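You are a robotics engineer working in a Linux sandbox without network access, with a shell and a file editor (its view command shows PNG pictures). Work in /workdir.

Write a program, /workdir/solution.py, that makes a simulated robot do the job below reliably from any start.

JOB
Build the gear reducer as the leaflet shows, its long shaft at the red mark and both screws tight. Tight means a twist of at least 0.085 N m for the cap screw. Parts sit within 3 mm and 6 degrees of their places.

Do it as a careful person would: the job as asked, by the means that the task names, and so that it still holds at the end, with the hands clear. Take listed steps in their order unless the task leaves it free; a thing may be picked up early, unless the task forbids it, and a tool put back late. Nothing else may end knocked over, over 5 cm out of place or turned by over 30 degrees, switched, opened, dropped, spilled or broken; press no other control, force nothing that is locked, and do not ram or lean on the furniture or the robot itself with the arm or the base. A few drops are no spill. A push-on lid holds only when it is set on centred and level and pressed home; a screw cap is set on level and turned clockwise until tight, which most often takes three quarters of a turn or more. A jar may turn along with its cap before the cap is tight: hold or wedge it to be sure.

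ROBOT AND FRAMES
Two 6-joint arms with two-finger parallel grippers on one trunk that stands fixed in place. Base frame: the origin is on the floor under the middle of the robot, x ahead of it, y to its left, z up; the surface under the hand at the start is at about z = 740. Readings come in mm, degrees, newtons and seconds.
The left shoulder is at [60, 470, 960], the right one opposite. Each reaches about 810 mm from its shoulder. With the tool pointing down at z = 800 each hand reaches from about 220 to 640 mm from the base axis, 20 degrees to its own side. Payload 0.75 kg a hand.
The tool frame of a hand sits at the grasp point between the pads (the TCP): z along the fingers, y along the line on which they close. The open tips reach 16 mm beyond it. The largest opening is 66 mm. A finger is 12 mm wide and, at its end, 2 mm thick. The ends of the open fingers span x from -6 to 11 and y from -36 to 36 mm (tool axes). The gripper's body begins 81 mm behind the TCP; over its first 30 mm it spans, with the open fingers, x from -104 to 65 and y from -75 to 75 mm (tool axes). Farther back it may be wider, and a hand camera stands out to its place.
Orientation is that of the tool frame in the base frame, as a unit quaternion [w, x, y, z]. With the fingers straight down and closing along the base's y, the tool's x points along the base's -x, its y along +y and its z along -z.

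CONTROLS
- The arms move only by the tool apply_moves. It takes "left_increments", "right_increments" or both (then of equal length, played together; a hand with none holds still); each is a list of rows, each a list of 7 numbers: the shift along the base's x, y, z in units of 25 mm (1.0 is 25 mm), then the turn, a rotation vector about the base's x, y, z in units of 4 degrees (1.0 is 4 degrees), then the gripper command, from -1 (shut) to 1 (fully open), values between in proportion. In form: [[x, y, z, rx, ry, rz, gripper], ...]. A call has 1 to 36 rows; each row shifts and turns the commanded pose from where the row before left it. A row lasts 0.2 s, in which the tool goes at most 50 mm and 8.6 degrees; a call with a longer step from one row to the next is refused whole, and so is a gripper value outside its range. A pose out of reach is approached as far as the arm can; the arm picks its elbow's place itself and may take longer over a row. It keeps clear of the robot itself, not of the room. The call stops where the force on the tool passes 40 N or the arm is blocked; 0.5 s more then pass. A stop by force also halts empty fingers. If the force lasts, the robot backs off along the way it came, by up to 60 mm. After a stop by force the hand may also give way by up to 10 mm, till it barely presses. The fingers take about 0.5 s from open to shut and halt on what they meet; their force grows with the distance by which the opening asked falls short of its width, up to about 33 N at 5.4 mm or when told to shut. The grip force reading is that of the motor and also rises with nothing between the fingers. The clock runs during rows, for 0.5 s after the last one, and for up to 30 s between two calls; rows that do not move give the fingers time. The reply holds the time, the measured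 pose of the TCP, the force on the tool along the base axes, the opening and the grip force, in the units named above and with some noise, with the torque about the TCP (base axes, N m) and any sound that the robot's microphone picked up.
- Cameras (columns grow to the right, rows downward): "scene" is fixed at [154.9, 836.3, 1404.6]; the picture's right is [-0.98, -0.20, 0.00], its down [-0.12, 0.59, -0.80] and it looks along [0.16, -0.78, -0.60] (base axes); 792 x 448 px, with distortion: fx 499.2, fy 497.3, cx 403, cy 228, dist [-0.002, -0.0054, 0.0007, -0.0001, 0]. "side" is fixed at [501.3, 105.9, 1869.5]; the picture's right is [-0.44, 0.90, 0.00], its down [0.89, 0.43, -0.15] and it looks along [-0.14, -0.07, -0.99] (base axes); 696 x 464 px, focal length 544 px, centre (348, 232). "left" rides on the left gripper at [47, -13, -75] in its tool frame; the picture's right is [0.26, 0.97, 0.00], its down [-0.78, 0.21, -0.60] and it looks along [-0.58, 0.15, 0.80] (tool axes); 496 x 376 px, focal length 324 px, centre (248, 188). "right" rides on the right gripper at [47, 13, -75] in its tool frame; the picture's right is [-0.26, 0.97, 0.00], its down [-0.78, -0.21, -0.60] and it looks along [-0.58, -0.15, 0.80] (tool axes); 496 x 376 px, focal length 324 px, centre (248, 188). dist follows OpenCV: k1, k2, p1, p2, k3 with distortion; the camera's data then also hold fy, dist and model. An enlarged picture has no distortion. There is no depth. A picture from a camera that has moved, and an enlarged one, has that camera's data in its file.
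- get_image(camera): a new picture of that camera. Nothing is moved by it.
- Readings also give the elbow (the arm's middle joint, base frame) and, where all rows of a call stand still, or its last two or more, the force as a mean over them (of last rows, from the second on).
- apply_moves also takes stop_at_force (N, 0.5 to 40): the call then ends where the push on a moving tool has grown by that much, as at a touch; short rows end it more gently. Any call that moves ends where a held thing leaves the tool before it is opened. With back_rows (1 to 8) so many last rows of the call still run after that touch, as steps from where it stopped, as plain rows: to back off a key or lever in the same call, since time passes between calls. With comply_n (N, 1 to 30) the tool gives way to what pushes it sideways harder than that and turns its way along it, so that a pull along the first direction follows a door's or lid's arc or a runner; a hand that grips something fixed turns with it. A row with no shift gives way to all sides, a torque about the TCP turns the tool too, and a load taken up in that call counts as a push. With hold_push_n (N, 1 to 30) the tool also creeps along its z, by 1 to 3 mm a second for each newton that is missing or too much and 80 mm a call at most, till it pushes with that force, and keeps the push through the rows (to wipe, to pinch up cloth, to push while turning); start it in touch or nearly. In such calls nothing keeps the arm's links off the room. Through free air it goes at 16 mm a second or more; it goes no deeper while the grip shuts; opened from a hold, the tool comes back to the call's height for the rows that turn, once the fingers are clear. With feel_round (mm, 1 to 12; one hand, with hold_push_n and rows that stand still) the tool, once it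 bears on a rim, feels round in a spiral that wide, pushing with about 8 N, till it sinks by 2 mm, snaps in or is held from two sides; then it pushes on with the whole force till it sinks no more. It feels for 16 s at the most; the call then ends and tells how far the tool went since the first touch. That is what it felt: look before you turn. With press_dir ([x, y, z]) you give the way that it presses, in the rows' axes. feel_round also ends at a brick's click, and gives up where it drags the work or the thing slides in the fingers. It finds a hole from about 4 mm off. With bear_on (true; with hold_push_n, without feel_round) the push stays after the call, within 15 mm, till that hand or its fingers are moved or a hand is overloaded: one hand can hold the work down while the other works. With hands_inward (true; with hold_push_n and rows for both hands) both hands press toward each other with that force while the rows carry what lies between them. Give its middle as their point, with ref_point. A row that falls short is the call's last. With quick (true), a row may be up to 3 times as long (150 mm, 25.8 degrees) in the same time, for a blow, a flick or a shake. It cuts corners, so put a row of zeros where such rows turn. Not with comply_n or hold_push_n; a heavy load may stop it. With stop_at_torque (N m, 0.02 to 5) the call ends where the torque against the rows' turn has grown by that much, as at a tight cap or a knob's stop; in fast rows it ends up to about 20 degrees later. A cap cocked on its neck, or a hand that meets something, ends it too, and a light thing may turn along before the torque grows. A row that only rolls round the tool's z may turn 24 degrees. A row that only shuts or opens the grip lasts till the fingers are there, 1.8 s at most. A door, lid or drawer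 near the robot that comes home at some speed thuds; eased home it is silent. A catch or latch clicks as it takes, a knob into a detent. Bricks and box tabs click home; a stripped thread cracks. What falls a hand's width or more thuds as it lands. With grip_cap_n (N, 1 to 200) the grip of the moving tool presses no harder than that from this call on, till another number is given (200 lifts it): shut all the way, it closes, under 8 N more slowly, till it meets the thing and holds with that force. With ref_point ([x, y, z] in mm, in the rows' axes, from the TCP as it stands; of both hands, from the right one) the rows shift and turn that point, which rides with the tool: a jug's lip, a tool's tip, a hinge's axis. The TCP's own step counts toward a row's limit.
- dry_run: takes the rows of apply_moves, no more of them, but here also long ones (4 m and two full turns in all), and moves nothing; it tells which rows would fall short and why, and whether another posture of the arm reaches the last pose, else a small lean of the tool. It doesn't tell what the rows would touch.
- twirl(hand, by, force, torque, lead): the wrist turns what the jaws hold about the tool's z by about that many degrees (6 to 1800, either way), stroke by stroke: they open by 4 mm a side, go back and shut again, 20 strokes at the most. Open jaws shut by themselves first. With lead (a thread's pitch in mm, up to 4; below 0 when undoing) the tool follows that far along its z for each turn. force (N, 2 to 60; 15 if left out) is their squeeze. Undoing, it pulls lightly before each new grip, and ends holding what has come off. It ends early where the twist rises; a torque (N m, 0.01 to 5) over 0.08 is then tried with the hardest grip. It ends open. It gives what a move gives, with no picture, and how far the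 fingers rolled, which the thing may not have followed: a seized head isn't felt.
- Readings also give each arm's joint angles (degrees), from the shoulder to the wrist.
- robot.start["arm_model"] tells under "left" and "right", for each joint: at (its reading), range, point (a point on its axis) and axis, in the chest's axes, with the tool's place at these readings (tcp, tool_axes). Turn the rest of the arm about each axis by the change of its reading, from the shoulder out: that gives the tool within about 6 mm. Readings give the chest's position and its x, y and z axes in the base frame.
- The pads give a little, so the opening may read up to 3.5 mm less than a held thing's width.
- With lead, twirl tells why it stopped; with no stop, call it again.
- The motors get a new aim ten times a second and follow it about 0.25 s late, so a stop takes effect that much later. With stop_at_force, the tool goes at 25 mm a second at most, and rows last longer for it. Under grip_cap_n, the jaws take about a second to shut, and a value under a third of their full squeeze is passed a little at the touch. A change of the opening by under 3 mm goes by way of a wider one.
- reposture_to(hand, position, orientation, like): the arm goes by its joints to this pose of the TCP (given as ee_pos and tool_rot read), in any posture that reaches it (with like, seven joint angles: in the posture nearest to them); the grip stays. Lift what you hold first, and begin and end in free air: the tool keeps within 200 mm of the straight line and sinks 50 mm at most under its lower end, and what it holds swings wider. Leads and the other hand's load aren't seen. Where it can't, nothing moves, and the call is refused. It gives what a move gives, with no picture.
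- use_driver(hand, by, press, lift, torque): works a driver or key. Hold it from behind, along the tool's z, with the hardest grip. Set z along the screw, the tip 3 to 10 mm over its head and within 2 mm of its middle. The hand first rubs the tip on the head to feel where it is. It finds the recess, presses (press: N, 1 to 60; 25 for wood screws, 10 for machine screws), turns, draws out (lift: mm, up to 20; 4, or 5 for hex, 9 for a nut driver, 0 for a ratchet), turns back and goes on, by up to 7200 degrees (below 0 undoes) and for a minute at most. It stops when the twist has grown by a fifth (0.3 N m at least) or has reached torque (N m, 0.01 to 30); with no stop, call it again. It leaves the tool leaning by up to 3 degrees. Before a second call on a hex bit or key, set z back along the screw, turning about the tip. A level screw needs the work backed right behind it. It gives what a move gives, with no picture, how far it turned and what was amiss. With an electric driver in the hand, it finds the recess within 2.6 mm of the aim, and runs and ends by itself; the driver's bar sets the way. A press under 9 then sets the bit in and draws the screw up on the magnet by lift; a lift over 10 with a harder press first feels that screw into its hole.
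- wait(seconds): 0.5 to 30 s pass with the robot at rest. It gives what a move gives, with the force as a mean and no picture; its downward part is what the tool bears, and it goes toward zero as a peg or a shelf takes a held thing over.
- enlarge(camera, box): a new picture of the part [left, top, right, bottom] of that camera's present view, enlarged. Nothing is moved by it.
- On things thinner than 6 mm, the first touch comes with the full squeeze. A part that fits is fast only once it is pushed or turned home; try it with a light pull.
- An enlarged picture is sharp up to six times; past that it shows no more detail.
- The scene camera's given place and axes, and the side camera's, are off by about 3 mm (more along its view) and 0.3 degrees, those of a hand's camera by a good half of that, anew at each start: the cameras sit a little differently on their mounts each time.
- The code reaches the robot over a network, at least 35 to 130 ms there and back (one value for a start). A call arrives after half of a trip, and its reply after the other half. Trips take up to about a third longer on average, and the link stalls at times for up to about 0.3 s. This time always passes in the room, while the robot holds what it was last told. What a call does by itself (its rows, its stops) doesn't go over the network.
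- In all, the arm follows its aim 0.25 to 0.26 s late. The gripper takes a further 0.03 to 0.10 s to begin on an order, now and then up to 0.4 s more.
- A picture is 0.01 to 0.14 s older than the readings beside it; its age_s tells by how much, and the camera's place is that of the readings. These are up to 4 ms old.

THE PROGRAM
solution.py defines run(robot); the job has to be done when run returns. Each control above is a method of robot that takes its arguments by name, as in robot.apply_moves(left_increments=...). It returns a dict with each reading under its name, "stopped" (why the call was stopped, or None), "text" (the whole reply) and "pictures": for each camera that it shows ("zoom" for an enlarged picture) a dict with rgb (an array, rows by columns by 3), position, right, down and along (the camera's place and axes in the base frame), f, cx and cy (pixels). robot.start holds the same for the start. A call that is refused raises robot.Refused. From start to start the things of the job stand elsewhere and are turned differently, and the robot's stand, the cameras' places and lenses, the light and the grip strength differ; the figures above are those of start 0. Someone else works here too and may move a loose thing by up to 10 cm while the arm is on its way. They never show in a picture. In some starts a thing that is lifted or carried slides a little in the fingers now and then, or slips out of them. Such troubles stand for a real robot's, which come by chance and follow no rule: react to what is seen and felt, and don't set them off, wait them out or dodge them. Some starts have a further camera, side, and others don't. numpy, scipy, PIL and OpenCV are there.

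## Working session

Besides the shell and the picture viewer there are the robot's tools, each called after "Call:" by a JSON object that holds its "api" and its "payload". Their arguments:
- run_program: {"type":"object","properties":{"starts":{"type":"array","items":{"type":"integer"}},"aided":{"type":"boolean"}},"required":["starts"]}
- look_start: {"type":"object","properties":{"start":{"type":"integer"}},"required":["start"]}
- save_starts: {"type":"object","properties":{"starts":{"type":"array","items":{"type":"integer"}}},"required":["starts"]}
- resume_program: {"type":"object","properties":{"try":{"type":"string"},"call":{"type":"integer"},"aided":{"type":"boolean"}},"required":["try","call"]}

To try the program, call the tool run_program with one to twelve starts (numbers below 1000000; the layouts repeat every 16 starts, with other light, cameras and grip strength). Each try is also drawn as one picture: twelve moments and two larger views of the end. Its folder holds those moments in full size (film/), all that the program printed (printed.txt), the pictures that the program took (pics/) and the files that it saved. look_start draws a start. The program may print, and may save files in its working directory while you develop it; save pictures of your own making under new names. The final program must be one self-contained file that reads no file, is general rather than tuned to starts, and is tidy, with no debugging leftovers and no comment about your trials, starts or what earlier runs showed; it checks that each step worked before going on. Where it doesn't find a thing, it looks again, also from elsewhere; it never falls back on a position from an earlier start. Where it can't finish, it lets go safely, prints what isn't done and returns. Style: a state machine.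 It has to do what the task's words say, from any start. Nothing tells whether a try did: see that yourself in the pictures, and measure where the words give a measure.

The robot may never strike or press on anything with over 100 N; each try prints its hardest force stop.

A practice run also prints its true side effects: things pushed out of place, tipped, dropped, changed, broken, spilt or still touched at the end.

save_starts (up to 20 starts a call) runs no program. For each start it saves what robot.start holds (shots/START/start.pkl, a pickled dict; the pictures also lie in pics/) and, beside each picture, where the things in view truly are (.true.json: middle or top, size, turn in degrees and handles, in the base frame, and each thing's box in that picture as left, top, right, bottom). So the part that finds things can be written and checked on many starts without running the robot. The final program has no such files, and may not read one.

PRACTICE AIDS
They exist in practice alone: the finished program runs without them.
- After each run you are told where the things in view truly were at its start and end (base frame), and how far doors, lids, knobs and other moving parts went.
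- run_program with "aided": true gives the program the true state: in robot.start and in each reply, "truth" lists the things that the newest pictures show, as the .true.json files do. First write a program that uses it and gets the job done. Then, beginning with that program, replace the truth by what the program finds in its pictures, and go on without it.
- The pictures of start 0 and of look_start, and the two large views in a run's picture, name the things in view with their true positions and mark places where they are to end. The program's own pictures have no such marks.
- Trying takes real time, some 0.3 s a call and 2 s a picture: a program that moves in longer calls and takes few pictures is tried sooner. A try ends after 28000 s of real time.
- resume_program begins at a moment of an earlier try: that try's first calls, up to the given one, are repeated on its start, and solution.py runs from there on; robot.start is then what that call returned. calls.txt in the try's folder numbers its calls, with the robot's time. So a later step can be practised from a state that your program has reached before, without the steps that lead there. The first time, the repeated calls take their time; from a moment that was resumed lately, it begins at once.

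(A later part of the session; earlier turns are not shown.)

View /tmp/a.png

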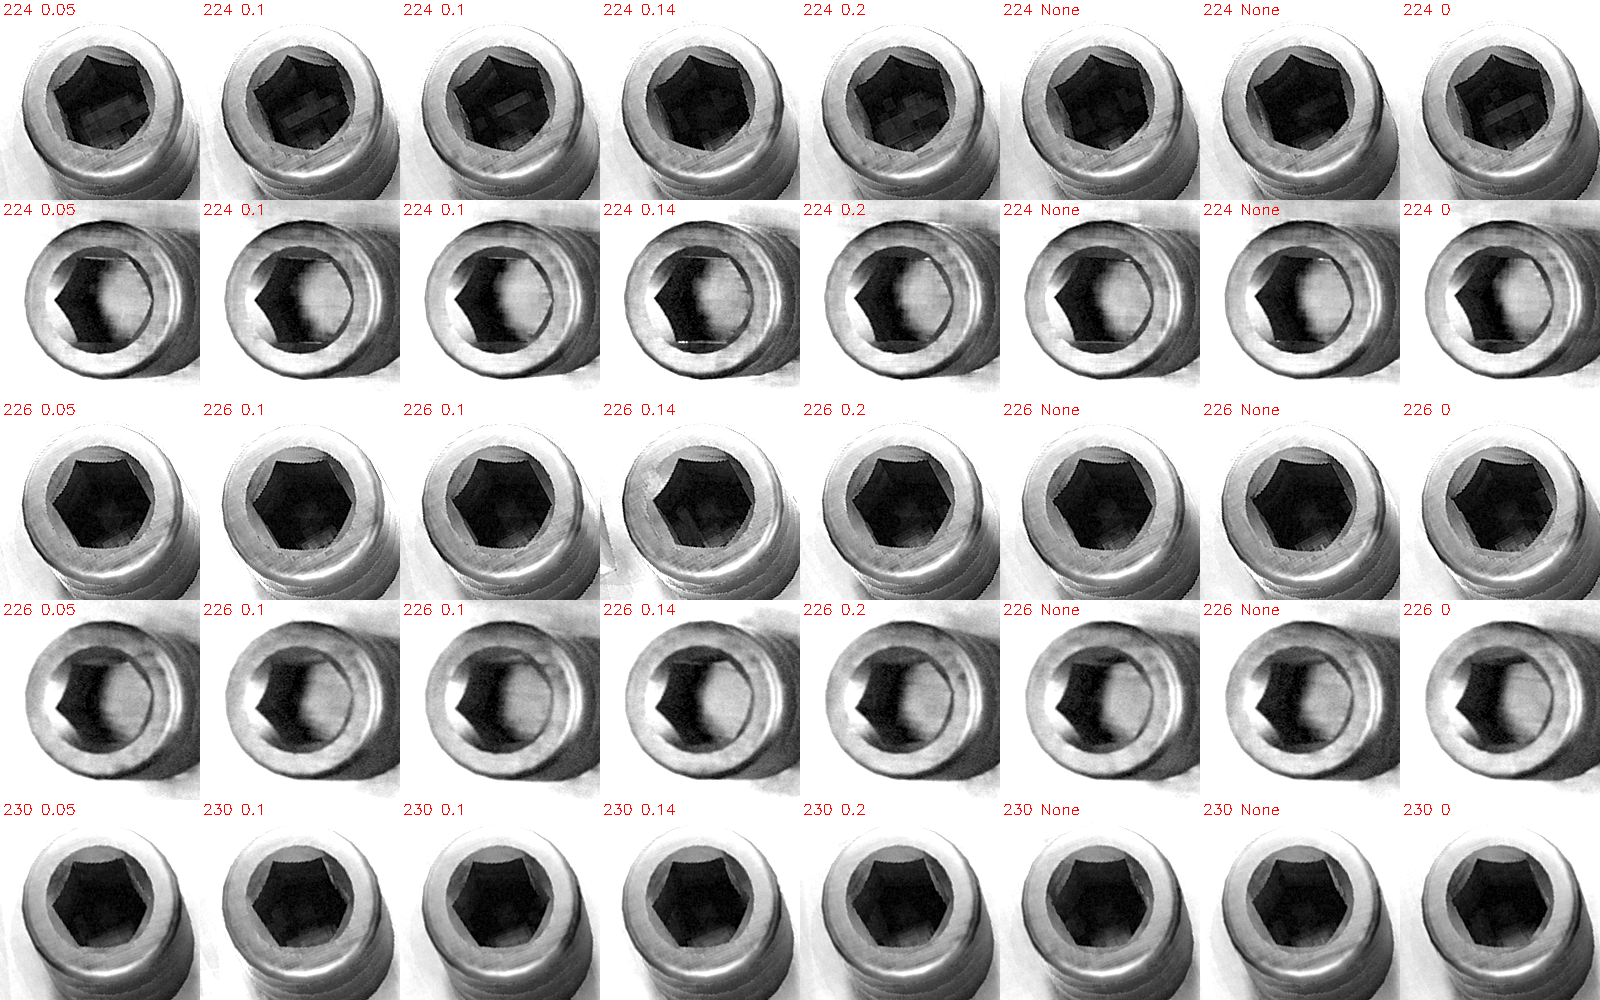

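```bash
cd /workdir; ls; wc -l src/*; ls dev | head -80; cat dev/mk.sh; cat dev/t_full.py
```

```text
__pycache__
dev
pics
runs
shots
solution.py
src
start0
   166 src/10_geometry.py
    42 src/15_dev.py
   197 src/20_arm.py
   262 src/30_edges.py
   311 src/40_shapes.py
   173 src/50_bench.py
   339 src/55_finding.py
   335 src/60_plan.py
   191 src/70_fitting.py
   436 src/80_job.py
  2452 total
__pycache__
basefit.py
det.pkl
explore.py
fit.py
kin.py
lg.sh
lib.py
mk.sh
mont.py
ov.py
planall.py
rp.py
shape.py
src_ctx10
src_ctx11
src_ctx12
src_ctx13
src_ctx4
src_ctx6
src_ctx7
src_ctx8
st.py
stub.py
sub.py
sv.py
t_body.py
t_exp.py
t_full.py
t_full_025.py
t_side.py
t_steps.py
test_calib.py
test_geom.py
test_hand.py
test_rest.py
test_skill.py
test_x1.py
tg.py
#!/bin/bash
# usage: dev/mk.sh test_file [max src number]   -> solution.py = src + test
cd /workdir; python3 - "$@" <<'P'
import sys,glob
parts=[open(f).read() for f in sorted(glob.glob('src/*.py'))]
if len(sys.argv)>1: parts+=[open(f).read() for f in sys.argv[1:]]
open('solution.py','w').write(''.join(parts))
P
python3 -m py_compile solution.py

DROPS = {n: ((0, 3, 6, 13, 14, 15, 16, 17), "") for n in (224, 226, 230)}
PROBE = {224: (30, 45), 226: (40, 20), 230: (None, None)}
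def dev_setup(job, n):
    global stroke_plan
    plan, first, recover, lift_out, give_up, leave = job.plan, [True], job.recover, job.lift_out, job.give_up, job.leave_screw
    keep, names = DROPS.get(n, (None, "")); names = names.split(); real = stroke_plan; probing = []
    def forced(bench, head):
        pitch = PROBE[n][job.step.along > 0]
        if probing or pitch is None: return real(bench, head)
        S = real(bench, head); headings = S.arm.bearing(head) + np.arange(-55, 56, 5.0); tools = hand_pose(head, headings, pitch)
        ok = headings[(S.arm.ease(tools) > 2) & (bench.clearance(tools, hand_points(SCREW.width + 2 * RELEASE_GAP, False), 5) > 2)]
        return Strokes(S.arm, pitch, ok[-1], ok[0]) if len(ok) > 8 and len(ok) == 1 + round(np.ptp(ok) / 5) else S
    def probe():
        job.arm.lift(25, 8); probing.append(1)
        try:
            job.reach_screw(); arm, screw, S = job.arm, job.screw(), job.strokes; h0 = (S.first + S.last) / 2 + 50
            arm.follow(arm.joints(job.on_head(1.5, np.linspace(S.first, h0, 14)[1:])), 45, 15, quick=True)
            for thr in (0.05, 0.095, 0.095, 0.14, 0.2, None, None, 0):
                sight_part(job.bench, arm, screw, arm.tool()[:3, 3]); arm.settle(job.on_head(0.5, h0), 1.2)
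                sight_part(job.bench, arm, screw, arm.tool()[:3, 3]); say("PROBE", thr, "pitch", S.pitch, "pic", job.robot.calls + 1)
                if thr == 0: break
                arm.set_grip(0); headings = np.linspace(h0, h0 - 100, 14)
                stopped = arm.follow(arm.joints(job.on_head(0 * headings, headings)[1:]), 45, 4, free=False, **({"stop_at_torque": thr} if thr else {}))
                reached = headings.mean() + wrap(yaw_of(arm.tool() @ pose(DOWN)) - headings.mean())
                say("PROBED", thr, h0 - reached, arm.opening(), arm.reply[arm.side + "_gripper_force"], arm.reply[arm.side + "_moment"], stopped)
                arm.set_grip(STROKE_OPENING); arm.follow(arm.joints(job.on_head(1.5, np.linspace(reached, h0, 14)[1:])), 45, 15, quick=True)
        except Exception: say(traceback.format_exc())
        probing.clear(); return leave()
    if n in PROBE: stroke_plan = forced; job.leave_screw = probe
    def wrapped():
        if first and keep: job.steps = [job.steps[k] for k in keep]
        first.clear()
        if job.robot.t > 2600: return job.finish
        return plan()
    def limited():
        if job.robot.t > 2600 or job.setbacks > 8: return skip
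        return recover()
    def skip():
        give_up()
        if not keep or job.robot.t > 2600 or job.arm.load: return job.finish
        job.undone.append(job.step); job.lost_at = None; return job.step_done()
    def dropping():
        state = lift_out(); arm = job.arm; name = arm.load.name.split()[0]
        if name in names:
            names.remove(name); arm.lift(70, 10); d = job.reducer.pose[:2, 3] - arm.tool()[:2, 3]; arm.line(shift(*(40 * d / norm(d))) @ arm.tool()); say("DROP", name, arm.held().pose[:3, 3]); arm.set_grip(arm.load.width + 8); arm.set_grip(0)
        return state
    for f, name in ((wrapped, "plan"), (limited, "recover"), (skip, "give_up"), (dropping, "lift_out")):
        f.__name__ = name; setattr(job, name, f)
```

```bash
cd /workdir; cat src/70_fitting.py
```

```text
# ---------------------------------------------------------------- fitting a held thing into its place

DIPS = 12  # at one catch


class Fitting:
    """Takes what the arm holds down to its place, the pose P, past the catches of the step.

    Each of the ways past a catch (seek, corner, swing, mesh) tells whether it worked."""

    def __init__(self, bench, arm, step, P):
        self.bench, self.arm, self.step, self.P = bench, arm, step, P
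        self.first_grip = arm.in_hand
        self.offset = np.zeros(2)  # of the mouth that it goes for
        self.trim = np.zeros(2)    # what seeking has added to that
        self.landed = np.zeros(2)  # where, counted from the mouth, the last dip came down

    def miss(self):
        """How far the held thing is from its place."""
        return self.arm.held().pose[:3, 3] - self.P[:3, 3]

    def where(self): return np.r_[turn_of(self.arm.held().pose @ inv(self.P)), self.miss() - [*self.offset, 0]]  #dev
    def height(self):
        return self.miss()[2]

    def is_past(self, level):
        return self.height() < level - (np.clip(0.3 * level, 2.1, 3.5) if self.step.pushes else 1.6)

    def goes_past(self, level):
        """Whether the thing has passed the catch; where that is in doubt, it is pushed a little farther."""
        if self.step.pushes and self.height() < level - 1 and not self.is_past(level):
            self.move(max(level - 8, -3), 2)
            say("     more", self.where(), self.arm.force())  #dev
        return self.is_past(level)

    def tool_at(self, height):
        return shift(*(self.offset + self.trim), height) @ self.P @ inv(self.arm.in_hand)

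    def follow(self, tools, speed, turn):
        if self.arm.follow(self.arm.joints(tools), speed, turn, free=False):
            raise Jam("the %s was stopped on its way in" % self.step.shape.name)

    def move(self, height, speed):
        self.follow(self.arm.straight(self.tool_at(height)), speed, 7)

    def check_grip(self):
        sight_load(self.bench, self.arm)
        swivel = tilt_of(inv(self.first_grip) @ self.arm.in_hand)
        if tilt_of(self.arm.held().pose) > 10 or self.step.shape is BAR and swivel > 18:
            raise Jam("the %s has swivelled in the fingers" % self.step.shape.name)

    def dip(self, level, attempt=0):
        """Comes down on the catch from just above; tells whether the thing went past."""
        if self.height() > self.step.entry + HOVER / 2:
            self.arm.line(self.tool_at(level + 5), 7)
            self.arm.settle(self.tool_at(level + 2.5), 0.8)
        elif attempt or self.height() > level + 6:
            if attempt:
                self.move(level + 4.5, 4)
            if attempt % 3 == 2 or attempt and self.step.shape in (SCREW, BAR):
                self.check_grip()
            self.move(level + 3, 6)
        before = self.miss()
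        was = self.where()  #dev
        self.move(level - 4.5 - min(attempt, 1), 2)
        self.landed = (0.65 * before + 0.35 * self.miss())[:2] - self.offset
        say("   dip", attempt, level, self.trim, was, self.where(), self.arm.force())  #dev
        return self.goes_past(level)

    def seek(self, level, capture):
        """Dips at one spot after another, each time where the mouth most likely is."""
        spots = capture * np.column_stack(grid(np.linspace(-3, 3, 25), np.linspace(-3, 3, 25)))
        chance, drifts = np.exp(-0.5 * (norm(spots, axis=1) / capture) ** 2), []
        for attempt in range(DIPS):
            if self.dip(level, attempt):
                return True
            drifts.append(self.landed - self.trim)
            chance *= 1 - 0.8 * np.exp(-(norm(spots - self.landed, axis=1) / capture) ** 2)
            self.trim = np.clip(spots[chance.argmax()] - np.sum(drifts[-4:], 0) / (len(drifts[-4:]) + 0.5), -7, 7)
        return False

    def way_by_corner(self, corner, stages):
        """Tool poses by stage: how far the flange's corner goes outward, its height, and the tilt and the turn about it."""
        outward = self.P[:3, :2] @ np.sign(corner)
        axis, tip = np.cross([0, 0, 1], outward) / norm(outward), carry(self.P, [[*corner, 0]])[0]
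        return np.array([pose(p=reach * outward + [0, 0, height]) @ about(tip, from_twist(np.r_[tilt * axis + [0, 0, turn], 0, 0, 0]))
                         for reach, height, tilt, turn in stages]) @ self.tool_at(0)

    def corners_to_try(self, tilt):
        """Those away from the arm, as it sags that way when it is pressed; at the end of its reach, those to its sides."""
        away = unit(self.arm.bearing(self.P[:3, 3]))
        corners = sorted(self.step.shape.corners, key=lambda corner: -away @ self.P[:2, :2] @ np.sign(corner))
        reached = self.arm.ease(self.way_by_corner(corners[0], [(4, 0, tilt, 0)]))[0] > -3
        return [corners[k] for k in ((0, 0, 1, 0) if reached else (1, 2, 1, 2))]

    def corner(self, level, tilt):
        """Dips a corner of the flange into the pocket, pushes it against two walls and wriggles the rest in."""
        arm = self.arm
        for attempt in range(4):
            corner = self.corners_to_try(tilt)[attempt]
            above, *onward = self.way_by_corner(corner, [(-3.5, level + 4, tilt, 0), (-3.5, 0.5, tilt, 0), (2, 0, tilt, 0)])
            arm.line(above, 7, turn=3)
            arm.line(above, 7, turn=3)
            for tool in onward:
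                self.follow(tool[None], 2.5, 1.5)
                say("   corner", attempt, to_twist(inv(tool @ arm.in_hand) @ arm.held().pose), arm.force())  #dev
            push = -arm.force() @ self.P[:3, :2] @ np.sign(corner) / np.sqrt(2)
            reach = 2 + np.clip((15 - push) / 4, 0, 3)
            wriggle = [(reach, 0, tilt, 0), (reach, -1, 2, 2), (reach, -1.5, 1, -2), (reach, -2.5, 0, 0)]
            self.follow(self.way_by_corner(corner, wriggle), 2.5, 1.5)
            sight_load(self.bench, arm)
            say("   cornered", push, reach, self.where(), arm.force())  #dev
            if 2.5 < tilt_of(arm.held().pose) < 12 and self.height() < level + 2:
                self.follow(self.way_by_corner(corner, [(reach - 1, -2.5, 0, 0)]), 2.5, 1.5)
                sight_load(self.bench, arm)
                say("   levelled", self.where(), arm.force())  #dev
            if self.is_past(level) and tilt_of(arm.held().pose) < 2.5:
                self.move(-1, 3)
                return True
            if tilt_of(arm.held().pose) > 10:
                return False
            self.move(level + 10, 4)
            sight_base(self.bench, arm, self.P[:3, 3])
            self.P = self.bench.reducer.pose @ self.step.place @ spin(180 * round(yaw_of(inv(self.bench.reducer.pose @ self.step.place) @ self.P) / 180))
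        return False

    def room_to_turn(self, level):
        """How far the hand can swing round the thing, clockwise (negative) and the other way."""
        ends = []
        for turns in np.outer([-1, 1], np.arange(0, 76, 5.0)):
            tools = about(self.P[:3, 3], spin(turns)) @ self.tool_at(level)
            room = self.bench.clearance(tools, hand_points(self.step.shape.width, False), 10)
            fine = (self.arm.ease(tools) > 0) & (room > min(3, room[0] - 0.5))
            ends.append(turns[max(np.argmin(np.r_[fine, False]) - 1, 0)])
        return ends

    def swing(self, level, angle):
        """Turns the thing to and fro while it bears lightly on the flats, farther each time, till it drops over them."""
        if self.dip(level):
            return True
        for attempt, wanted in enumerate(angle * np.array([1, -2, 4, -8, 8, -8, 8])):
            turn = np.clip(wanted, *self.room_to_turn(level))
            axis = self.P[:3, 3] + [*(self.offset + self.trim), 0]
            self.follow(about(axis, spin(np.linspace(0, turn, 9)[1:])) @ self.tool_at(level - 3.5), 10, 4)
            self.P = self.P @ spin(turn)
            say("   swung", turn, self.where(), self.arm.force())  #dev
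            if self.goes_past(level):
                return True
            if attempt:
                self.trim = 1.5 * unit(137.0 * attempt) * (attempt > 1)
                if self.dip(level, attempt):
                    return True
        return False

    def mesh(self, level, angle):
        """Turns the gear, with its shaft, till its teeth stand over the gaps of its partner's."""
        reducer, shape = self.bench.reducer, self.step.shape
        partner = reducer.shape.partner(self.step)
        gap = shape.period / 2 - yaw_of(partner.pose) * shape.period / partner.shape.period
        gap += np.degrees(((inv(reducer.pose) @ self.arm.held().pose)[1, 3] - partner.pose[1, 3]) / shape.radius)
        meshing = self.P @ spin(wrap(gap - yaw_of(inv(reducer.pose) @ self.P), shape.period))
        self.offset, self.trim = self.miss()[:2], 1.5 * reducer.pose[:2, 0]
        for attempt, turn in enumerate(angle * np.array([0, 1, -1, 2, -2, 0.5, -0.5, 1.5, -1.5, 0])):
            if self.height() < level + 2:
                self.move(level + 3, 4)
            self.P = meshing @ spin(turn)
            if self.dip(level, attempt):
                self.trim = np.zeros(2)
                return True
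        return False

    def push_home(self):
        stalls = 0
        while self.height() > self.step.play and stalls < self.step.pushes:
            before = self.height()
            self.move(max(before - 9, -2) - 1.5 * stalls, 4)
            say("   down", self.where(), self.arm.force())  #dev
            if self.height() > max(before - 1.5, self.step.play):
                stalls += 1
                self.check_grip()

    def run(self):
        for level, cure, size in self.step.catches:
            self.offset = self.step.offset(self.bench.reducer, level)
            if not self.is_past(level) and not getattr(self, cure)(level, size):
                return
            if self.step.shape is SCREW:
                self.check_grip()
        self.push_home()
```

```bash
cd /workdir; cat src/80_job.py
```

```text
# ---------------------------------------------------------------- the job, as a state machine

SETBACKS_PER_STEP = 14
JAMS_PER_GRIP = 4
TIGHT = 0.095  # N m; a little more than the job asks
STROKE_OPENING = 19.0


def spread_out(arm, tools, count):
    """Some of the tool poses that differ much in the arm's posture, in the order of a short tour."""
    postures = arm.joints(tools) * [2, 2, 2, 1, 1, 0.6]
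    apart = norm(postures[:, None] - postures, axis=2)
    chosen = [tools[:, 2, 3].argmax()]
    while len(chosen) < min(count, len(tools)):
        chosen.append(apart[:, chosen].min(1).argmax())
    tour = [chosen.pop(0)]
    while chosen:
        tour.append(chosen.pop(apart[tour[-1], chosen].argmin()))
    return tools[tour]


class Job:
    """Each state is a method that does one thing, checks it and returns the next state. A setback leads to recover."""

    def __init__(self, robot):
        self.robot, self.bench = robot, Bench(robot)
        self.reducer = self.bench.reducer
        self.steps = leaflet()  # those that are still to be done
        self.undone = []        # those that were passed over
        self.arm = self.bench.arms[0]
        self.leg = self.turn = self.placed = self.felt = self.strokes = None
        self.trouble = self.lost_at = None
        self.calibrated = False
        self.setbacks = self.jams = 0

    def run(self):
        state = self.find_base
        while state:
            say("--", state.__name__, self.arm.side[0], self.steps and self.step.shape.name, "t", self.robot.t, "call", self.robot.calls)  #dev
            try:
                state = state()
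            except (Setback, self.robot.Refused, ValueError) as trouble:
                if isinstance(trouble, ValueError): say(traceback.format_exc())  #dev
                state = self.after(trouble, self.recover)

    def after(self, trouble, state):
        """Counts a setback; the state is the one to go on with, unless there have been too many."""
        say("!!!!", repr(trouble))  #dev
        self.trouble = trouble
        self.setbacks += 1
        return state if self.setbacks <= SETBACKS_PER_STEP else self.give_up

    @property
    def step(self):
        return self.steps[0]

    def missing(self):
        """The shapes that are still needed and whose place isn't known."""
        needed = Counter(step.shape for step in self.steps if isinstance(step, Step))
        needed.subtract([thing.shape for thing in self.bench.things] + [self.arm.load])
        if not len(self.bench.area):
            stands = [shape for shape in (RACK, TOOL_BLOCK) if not self.bench.all_of(shape)]
            return [shape for shape in +needed if shape.paint != "odd"] + stands
        return list(+needed)

    def goal(self):
        """The pose in which the load is to be seated."""
        return self.step.pose(self.reducer) @ spin(self.turn)

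    def step_done(self):
        self.steps.pop(0)
        self.setbacks = self.jams = 0
        return self.plan

    # ---- getting to know the bench

    def find_base(self):
        bench = self.bench

        def missing():
            return [] if self.reducer in bench.things else [BASE]

        for arm in bench.arms:
            if arm not in bench.fingers:
                bench.measure_fingers(arm, self.robot.start["pictures"][arm.side])
            if missing():
                notice(bench, arm, missing)
        search(bench, missing, np.array([450.0, 0.0]))
        if missing():
            raise Setback("the base is nowhere to be seen")
        return self.calibrate

    def calibrate(self):
        """Looks at the base from several sides with each arm, to learn where the hands truly are."""
        bench, sightings, left_over = self.bench, [], np.inf
        for number, arm in enumerate(bench.arms):
            bench.make_way_for(arm)
            tools = bench.viewpoints(arm, self.reducer.pose[:3, 3] + [0, 0, 30], (250, 320, 400), (-10, 5, 20, 35),
                                     (-40, -20, 0, 20, 40), (-15, 0, 15), 40)
            seen = 0
            for tool in spread_out(arm, tools[tools[:, 2, 3] > bench.table + 170], 6):
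                bench.travel(arm, tool)
                view = bench.look(arm, surroundings(self.reducer, 10 if seen > 1 else 45))
                match = fit(view, BASE, self.reducer.pose @ spin(np.arange(-6, 7, 3)), LOOSELY, 20 if seen > 1 else 60)
                for _ in range(2):
                    match = fit(view, BASE, match.pose, LOOSELY)
                if match.quality > 0.55:
                    sightings.append((number, arm.joints(view.tool), inv(view.T) @ match.pose, match.weights([0.12] * 3 + [0.6] * 3)))
                    left_over, seen = bench.calibrate(sightings), seen + 1
                say("  calib", match.quality, match.count, left_over, show("calib", view, (BASE, match.pose, ())))  #dev
            if seen < 4 or left_over > 1.2:
                for other in bench.arms:
                    other.errors[:6] = other.errors[12:] = 0
                bench.things, bench.table = [], TABLE
                raise Setback("the pictures of the base don't agree")
        say("  errors", *[arm.errors for arm in bench.arms], bench.table, self.reducer.pose[:3, 3], yaw_of(self.reducer.pose))  #dev
        self.calibrated = True
        return self.take_stock

    def take_stock(self):
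        bench = self.bench
        search(bench, self.missing, self.lost_at)
        self.lost_at = None
        if not len(bench.area) and (not self.missing() or self.setbacks):
            bench.area = np.vstack([thing.pose[:2, 3] for thing in bench.things] + [surroundings(self.reducer, 0)[:, :2]])
        say("  stock", [shape.name for shape in self.missing()])  #dev
        if not len(bench.area) or self.step.shape in self.missing() and not bench.all_of(self.step.shape):
            raise Setback("not found: " + ", ".join(shape.name for shape in self.missing()))
        return self.plan

    # ---- fetching a part

    def plan(self):
        if not self.steps:
            return self.finish
        if isinstance(self.step, Tightening):
            return self.reach_screw
        if self.lost_at is not None or not len(self.bench.area) or not self.bench.all_of(self.step.shape):
            return self.take_stock
        self.leg = best_leg(self.bench, self.step)
        if not self.leg:
            doubtful = self.bench.all_of(self.step.shape)
            self.bench.things = [thing for thing in self.bench.things if thing not in doubtful]
            raise Lost(self.step.shape, doubtful[0].pose[:3, 3], "can't be reached")
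        say("===== leg", self.step.shape.name, self.leg.arm.side, self.leg.cost, "pitch", self.leg.pitch, self.leg.heading, self.leg.thing.pose[:3, 3], self.leg.spot is not None and self.leg.spot[:2, 3])  #dev
        self.arm, self.jams = self.leg.arm, 0
        return self.survey if self.step.shape is BAR else self.approach

    def survey(self):
        """Looks at the shafts before the bar is fetched, as that hides them."""
        self.arm.in_hand, self.arm.grip = inv(self.leg.tool()) @ self.leg.thing.pose, MAX_OPENING
        self.turn = aim_at_place(self.bench, self.arm, self.step)
        if self.turn is not None:
            self.view_place(self.step.mates(self.reducer.shape))
        return self.approach

    def approach(self):
        """Goes over the thing and looks whether it is still there."""
        bench, arm, leg, thing = self.bench, self.arm, self.leg, self.leg.thing
        shape, before = thing.shape, thing.pose
        bench.make_way_for(arm)
        arm.grip = min(shape.width + 2 * GAP, MAX_OPENING)
        bench.travel(arm, shift(z=overhang(thing) + 25) @ leg.tool())
        inspect(bench, arm, thing)
        turned = yaw_of(inv(before) @ thing.pose)
        turned -= wrap(turned, shape.grips) if is_upright(before) else 0
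        leg.heading -= turned
        if norm(to_twist(inv(before) @ thing.pose @ spin(-turned)) * [1, 1, 0.3, 1, 1, 1]) > 8:
            return self.after("the %s has moved" % shape.name, self.plan)
        return self.grasp

    def grasp(self):
        bench, arm, thing, tool = self.bench, self.arm, self.leg.thing, self.leg.tool()
        shape = thing.shape
        above = shift(z=overhang(thing) + 8) @ tool
        if norm(above[:3, 3] - arm.tool()[:3, 3]) > 40:
            bench.travel(arm, shift(z=17) @ above)
        bench.mishaps.append(tool)  # until the thing is caught
        arm.settle(above, 2.5)
        arm.line(tool, 10)
        arm.settle(tool, 1.2)
        miss = to_twist(inv(tool) @ arm.tool())  #dev
        arm.set_grip(0)
        say("  grasp", miss, arm.opening())  #dev
        bench.things.remove(thing)
        if not shape.width - 4.5 < arm.opening() < shape.width + 2:
            arm.set_grip(shape.width + 2 * GAP)
            arm.lift(overhang(thing) + 10, 6)
            raise Lost(shape, thing.pose[:3, 3], "wasn't caught")
        bench.mishaps.pop()
        arm.load, arm.in_hand = shape, squared(shape, inv(arm.tool()) @ thing.pose)
        off = inv(self.step.pose(self.reducer)) @ thing.pose
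        if shape.on_shaft and norm(off[:2, 3]) < 5 and tilt_of(off) < 6 and off[2, 3] < self.step.entry + 3 and self.setbacks < 5:
            self.turn, self.leg.spot = yaw_of(off), None
            return self.insert
        return self.lift_out

    def lift_out(self):
        """Lifts the load clear of what it stands in or beside."""
        arm, foot = self.arm, self.arm.held().pose[:3, 3]
        clear, place = self.bench.support(foot + [0, 0, 200]), self.step.pose(self.reducer)[:3, 3]
        if norm((foot - place)[:2]) < 15:
            clear = max(clear, place[2] + self.step.entry)
        if arm.lift(12, 4) or arm.lift(max(clear - foot[2], 18), 10):
            raise Setback("the %s doesn't come up" % arm.load.name)
        return self.present if self.leg.spot is None else self.set_down

    def set_down(self):
        """Puts the load on a free part of the table, to take it again with another grip or hand."""
        bench, arm, shape = self.bench, self.arm, self.arm.load
        for _ in range(4):
            P = aim_at_table(bench, arm, self.leg.spot)
            if P is None:
                raise Setback("there is no room for the " + shape.name)
            bench.travel(arm, shift(z=60) @ P @ inv(arm.in_hand))
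            sight_load(bench, arm)
            notice(bench, arm, self.missing)
            if room_at(bench, shape, P[:3, 3]) > 10 and np.isfinite(strain(arm, P @ inv(arm.in_hand), 0)):
                break
            self.leg.spot = None
        arm.line(shift(z=14) @ P @ inv(arm.in_hand), 10)
        sight_load(bench, arm)
        arm.touch_down(P @ inv(arm.in_hand))
        thing = self.let_go()
        say("  stood", to_twist(inv(P) @ thing.pose))  #dev
        thing.pose = upright([*thing.pose[:2, 3], bench.table], yaw_of(thing.pose)) if is_upright(P) else P
        bench.things.append(thing)
        inspect(bench, arm, thing)
        return self.plan

    def let_go(self):
        """Opens the fingers and draws them off upward; gives the thing as it was held last."""
        arm, thing = self.arm, self.arm.held()
        arm.load = None
        arm.set_grip(thing.shape.width + 2 * RELEASE_GAP)
        arm.lift(8, 4)
        arm.grip = min(thing.shape.width + 2 * GAP, MAX_OPENING)
        arm.lift(overhang(thing) + 17, 10)
        return thing

    # ---- seating it

    def hover(self):
        step = self.step
        return shift(*step.offset(self.reducer, step.entry), step.entry + HOVER) @ self.goal() @ inv(self.arm.in_hand)

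    def entrance(self):
        return self.goal()[:3, 3] + [0, 0, self.step.entry]

    def view_place(self, mates):
        """Measures, from high over it, where the reducer and those things in it stand now."""
        bench, arm = self.bench, self.arm
        bench.make_way_for(arm)
        bench.travel(arm, vantage(bench, arm, self.hover(), self.entrance(), mates))
        if arm.load:
            sight_load(bench, arm)
        looker = arm if sight_base(bench, arm, self.entrance(), wide=True) else find_reducer(bench, arm)
        for mate in mates:
            sight_part(bench, looker, mate, self.entrance())

    def present(self):
        self.turn = aim_at_place(self.bench, self.arm, self.step)
        if self.turn is None:
            return self.set_aside
        self.view_place([] if self.step.shape is BAR else self.step.mates(self.reducer.shape))
        return self.line_up

    def line_up(self):
        bench, arm = self.bench, self.arm
        self.turn = aim_at_place(bench, arm, self.step)
        if self.turn is None:
            return self.set_aside
        bench.make_way_for(arm)
        bench.travel(arm, self.hover())
        sight_load(bench, arm)
        sight_base(bench, arm, self.entrance())
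        if self.step.shape in (BEARING, SCREW) or isinstance(self.step.shape, Shaft):
            sight_part(bench, arm, self.step.mates(self.reducer.shape)[0], self.entrance())
        return self.insert

    def insert(self):
        bench, arm = self.bench, self.arm
        fitting = Fitting(bench, arm, self.step, self.goal())
        fitting.run()
        sight_load(bench, arm)
        say("  inserted", fitting.where())  #dev
        if not fitting.is_past(self.step.hold + 0.5):
            raise Jam("the %s hangs %.0f mm above its place" % (arm.load.name, fitting.height()))
        self.felt = fitting.height() < self.step.play + 1
        return self.release

    def release(self):
        self.placed = self.let_go()
        return self.check

    def check(self):
        """Looks whether the thing sits in its place; if it doesn't, it counts as a loose thing again."""
        bench, thing, mates = self.bench, self.placed, self.step.mates(self.reducer.shape)
        if thing.shape.bore:  # the shaft has turned along with the gear
            mates[0].pose = upright(mates[0].pose[:3, 3], yaw_of(inv(self.reducer.pose) @ thing.pose))
        if check_seated(bench, self.arm, self.step, thing, self.felt):
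            self.reducer.shape.seat(thing, inv(self.reducer.pose) @ thing.pose, self.step.place[2, 3])
            self.reducer.shape.things.append(thing)
            return self.step_done()
        bench.things.append(thing)
        for mate in mates:
            sight_part(bench, self.arm, mate, self.entrance())
        raise Setback("the %s doesn't sit in its place" % thing.shape.name)

    def set_aside(self):
        """Gives up the present grip."""
        self.leg.spot = None
        return self.after("the %s can't be seated with this grip" % self.arm.load.name, self.set_down)

    # ---- the screws

    def screw(self):
        return next(thing for thing in self.reducer.shape.things
                    if thing.shape is SCREW and abs(thing.pose[0, 3] - self.step.along) < 30)

    def on_head(self, height, heading):
        """The tool on the screw's head, or that far above."""
        head = carry(self.reducer.pose @ self.screw().pose, [[0, 0, SCREW.pinch]])[0]
        return hand_pose(head + np.multiply.outer(height, [0, 0, 1]), heading, self.strokes.pitch)

    def reach_screw(self):
        bench, screw = self.bench, self.screw()
        screw.pose[:2, 3] = self.step.along, 0
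        head = carry(self.reducer.pose @ screw.pose, [[0, 0, SCREW.pinch]])[0]
        self.strokes = stroke_plan(bench, head)
        if not self.strokes:
            raise Setback("no hand reaches the screw")
        self.arm, first = self.strokes.arm, self.strokes.first
        say("===== strokes", self.arm.side, self.strokes.pitch, first, self.strokes.last)  #dev
        bench.make_way_for(self.arm)
        self.arm.grip = STROKE_OPENING
        bench.travel(self.arm, vantage(bench, self.arm, self.on_head(0, first), head))
        if not sight_base(bench, self.arm, head, wide=True):
            find_reducer(bench, self.arm)
        bench.make_way_for(self.arm)
        self.arm.grip = STROKE_OPENING
        bench.travel(self.arm, self.on_head(15, first))
        sight_part(bench, self.arm, screw, head)
        self.arm.line(self.on_head(3, first), 7)
        return self.stroke

    def stroke(self):
        """Turns the screw by its head as far as the wrist goes, or till the twist has grown to that of a tight screw."""
        arm, screw, step, strokes = self.arm, self.screw(), self.step, self.strokes
        sight_part(self.bench, arm, screw, arm.tool()[:3, 3])
        arm.settle(self.on_head(0.5, strokes.first), 1.2)
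        arm.set_grip(0)
        if arm.opening() < SCREW.width - 3:
            raise Setback("the screw's head wasn't caught")
        headings, standing_out = np.linspace(strokes.first, strokes.last, 14), max(screw.pose[2, 3] - SCREW_SEAT, 0)
        tools = self.on_head(-np.minimum((strokes.first - headings) / 360, standing_out), headings)
        stopped = arm.follow(arm.joints(tools[1:]), 45, 15, free=False, quick=True, stop_at_torque=TIGHT)
        reached = headings.mean() + wrap(yaw_of(arm.tool() @ pose(DOWN)) - headings.mean())
        step.record(standing_out, strokes.first - reached, "torque" in (stopped or "") or arm.opening() < 2)
        say("  stroke", standing_out, step.turned, strokes.first - reached, arm.opening(), arm.force(), arm.reply[arm.side + "_moment"], stopped)  #dev
        arm.set_grip(STROKE_OPENING)
        if step.is_tight() or step.turned > 360 * (THREAD + 5):
            return self.leave_screw
        arm.follow(arm.joints(self.on_head(1.5, np.linspace(reached, strokes.first, 14)[1:])), 45, 15, quick=True)
        return self.stroke

    def leave_screw(self):
        self.arm.lift(25, 8)
        self.screw().pose[:2, 3] = self.step.along, 0
        if not self.step.is_tight():
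            self.undone.append(self.step)
        return self.step_done()

    # ---- trouble, and the end

    def recover(self):
        """Gets the hand clear, and goes on with the load if there is one."""
        arm, trouble = self.arm, self.trouble
        if isinstance(trouble, Lost):
            self.lost_at = trouble.point
        if not self.calibrated:
            return self.find_base
        if not isinstance(trouble, Lost):
            self.bench.mishaps.append(arm.tool())
        if not arm.load:
            if arm.grip < 1:
                arm.set_grip(arm.opening() + 2 * GAP)
            arm.lift(40, 6)
            if isinstance(trouble, Slip) and norm((trouble.point - self.step.pose(self.reducer)[:3, 3])[:2]) < 30:
                self.placed, self.felt, self.lost_at = Thing(self.step.shape, self.step.pose(self.reducer)), False, None
                return self.check
            return self.plan
        if not isinstance(trouble, Jam):
            arm.lift(30, 6)
            return self.present if self.leg.spot is None and self.setbacks % 3 else self.set_aside
        arm.lift(6, 3, free=False)
        arm.lift(max(self.hover()[2, 3] - arm.tool()[2, 3], 10), 7)
        self.jams += 1
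        return self.present if self.jams < JAMS_PER_GRIP and arm.load is not BAR else self.set_aside

    def give_up(self):
        print("Giving up:", self.trouble)
        if self.steps and isinstance(self.step, Tightening):
            self.undone.append(self.step)
            self.step_done()
            return self.recover
        try:
            if self.arm.load:
                self.leg.spot = None
                self.arm.lift(100, 7)
                self.set_down()
        except (Setback, self.robot.Refused) as trouble:
            print("While letting go:", trouble)
        return self.finish

    def finish(self):
        for arm in self.bench.arms:
            try:
                if not arm.load:
                    arm.set_grip(max(arm.grip, arm.opening() + 2 * GAP))
                self.bench.park(arm)
            except (Setback, self.robot.Refused) as trouble:
                print("While drawing back:", trouble)
        if self.undone or self.steps:
            return print("Not done:", (self.undone + self.steps)[0], "and", len(self.undone + self.steps) - 1, "more")  #dev
            print("Not done:", "; ".join(map(str, self.undone + self.steps)))
        else:
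            print("The reducer is built and both screws are tight.")


def run(robot):
    robot = Counted(robot)  #dev
    return dev_run(Job(robot))  #dev
    Job(robot).run()
```

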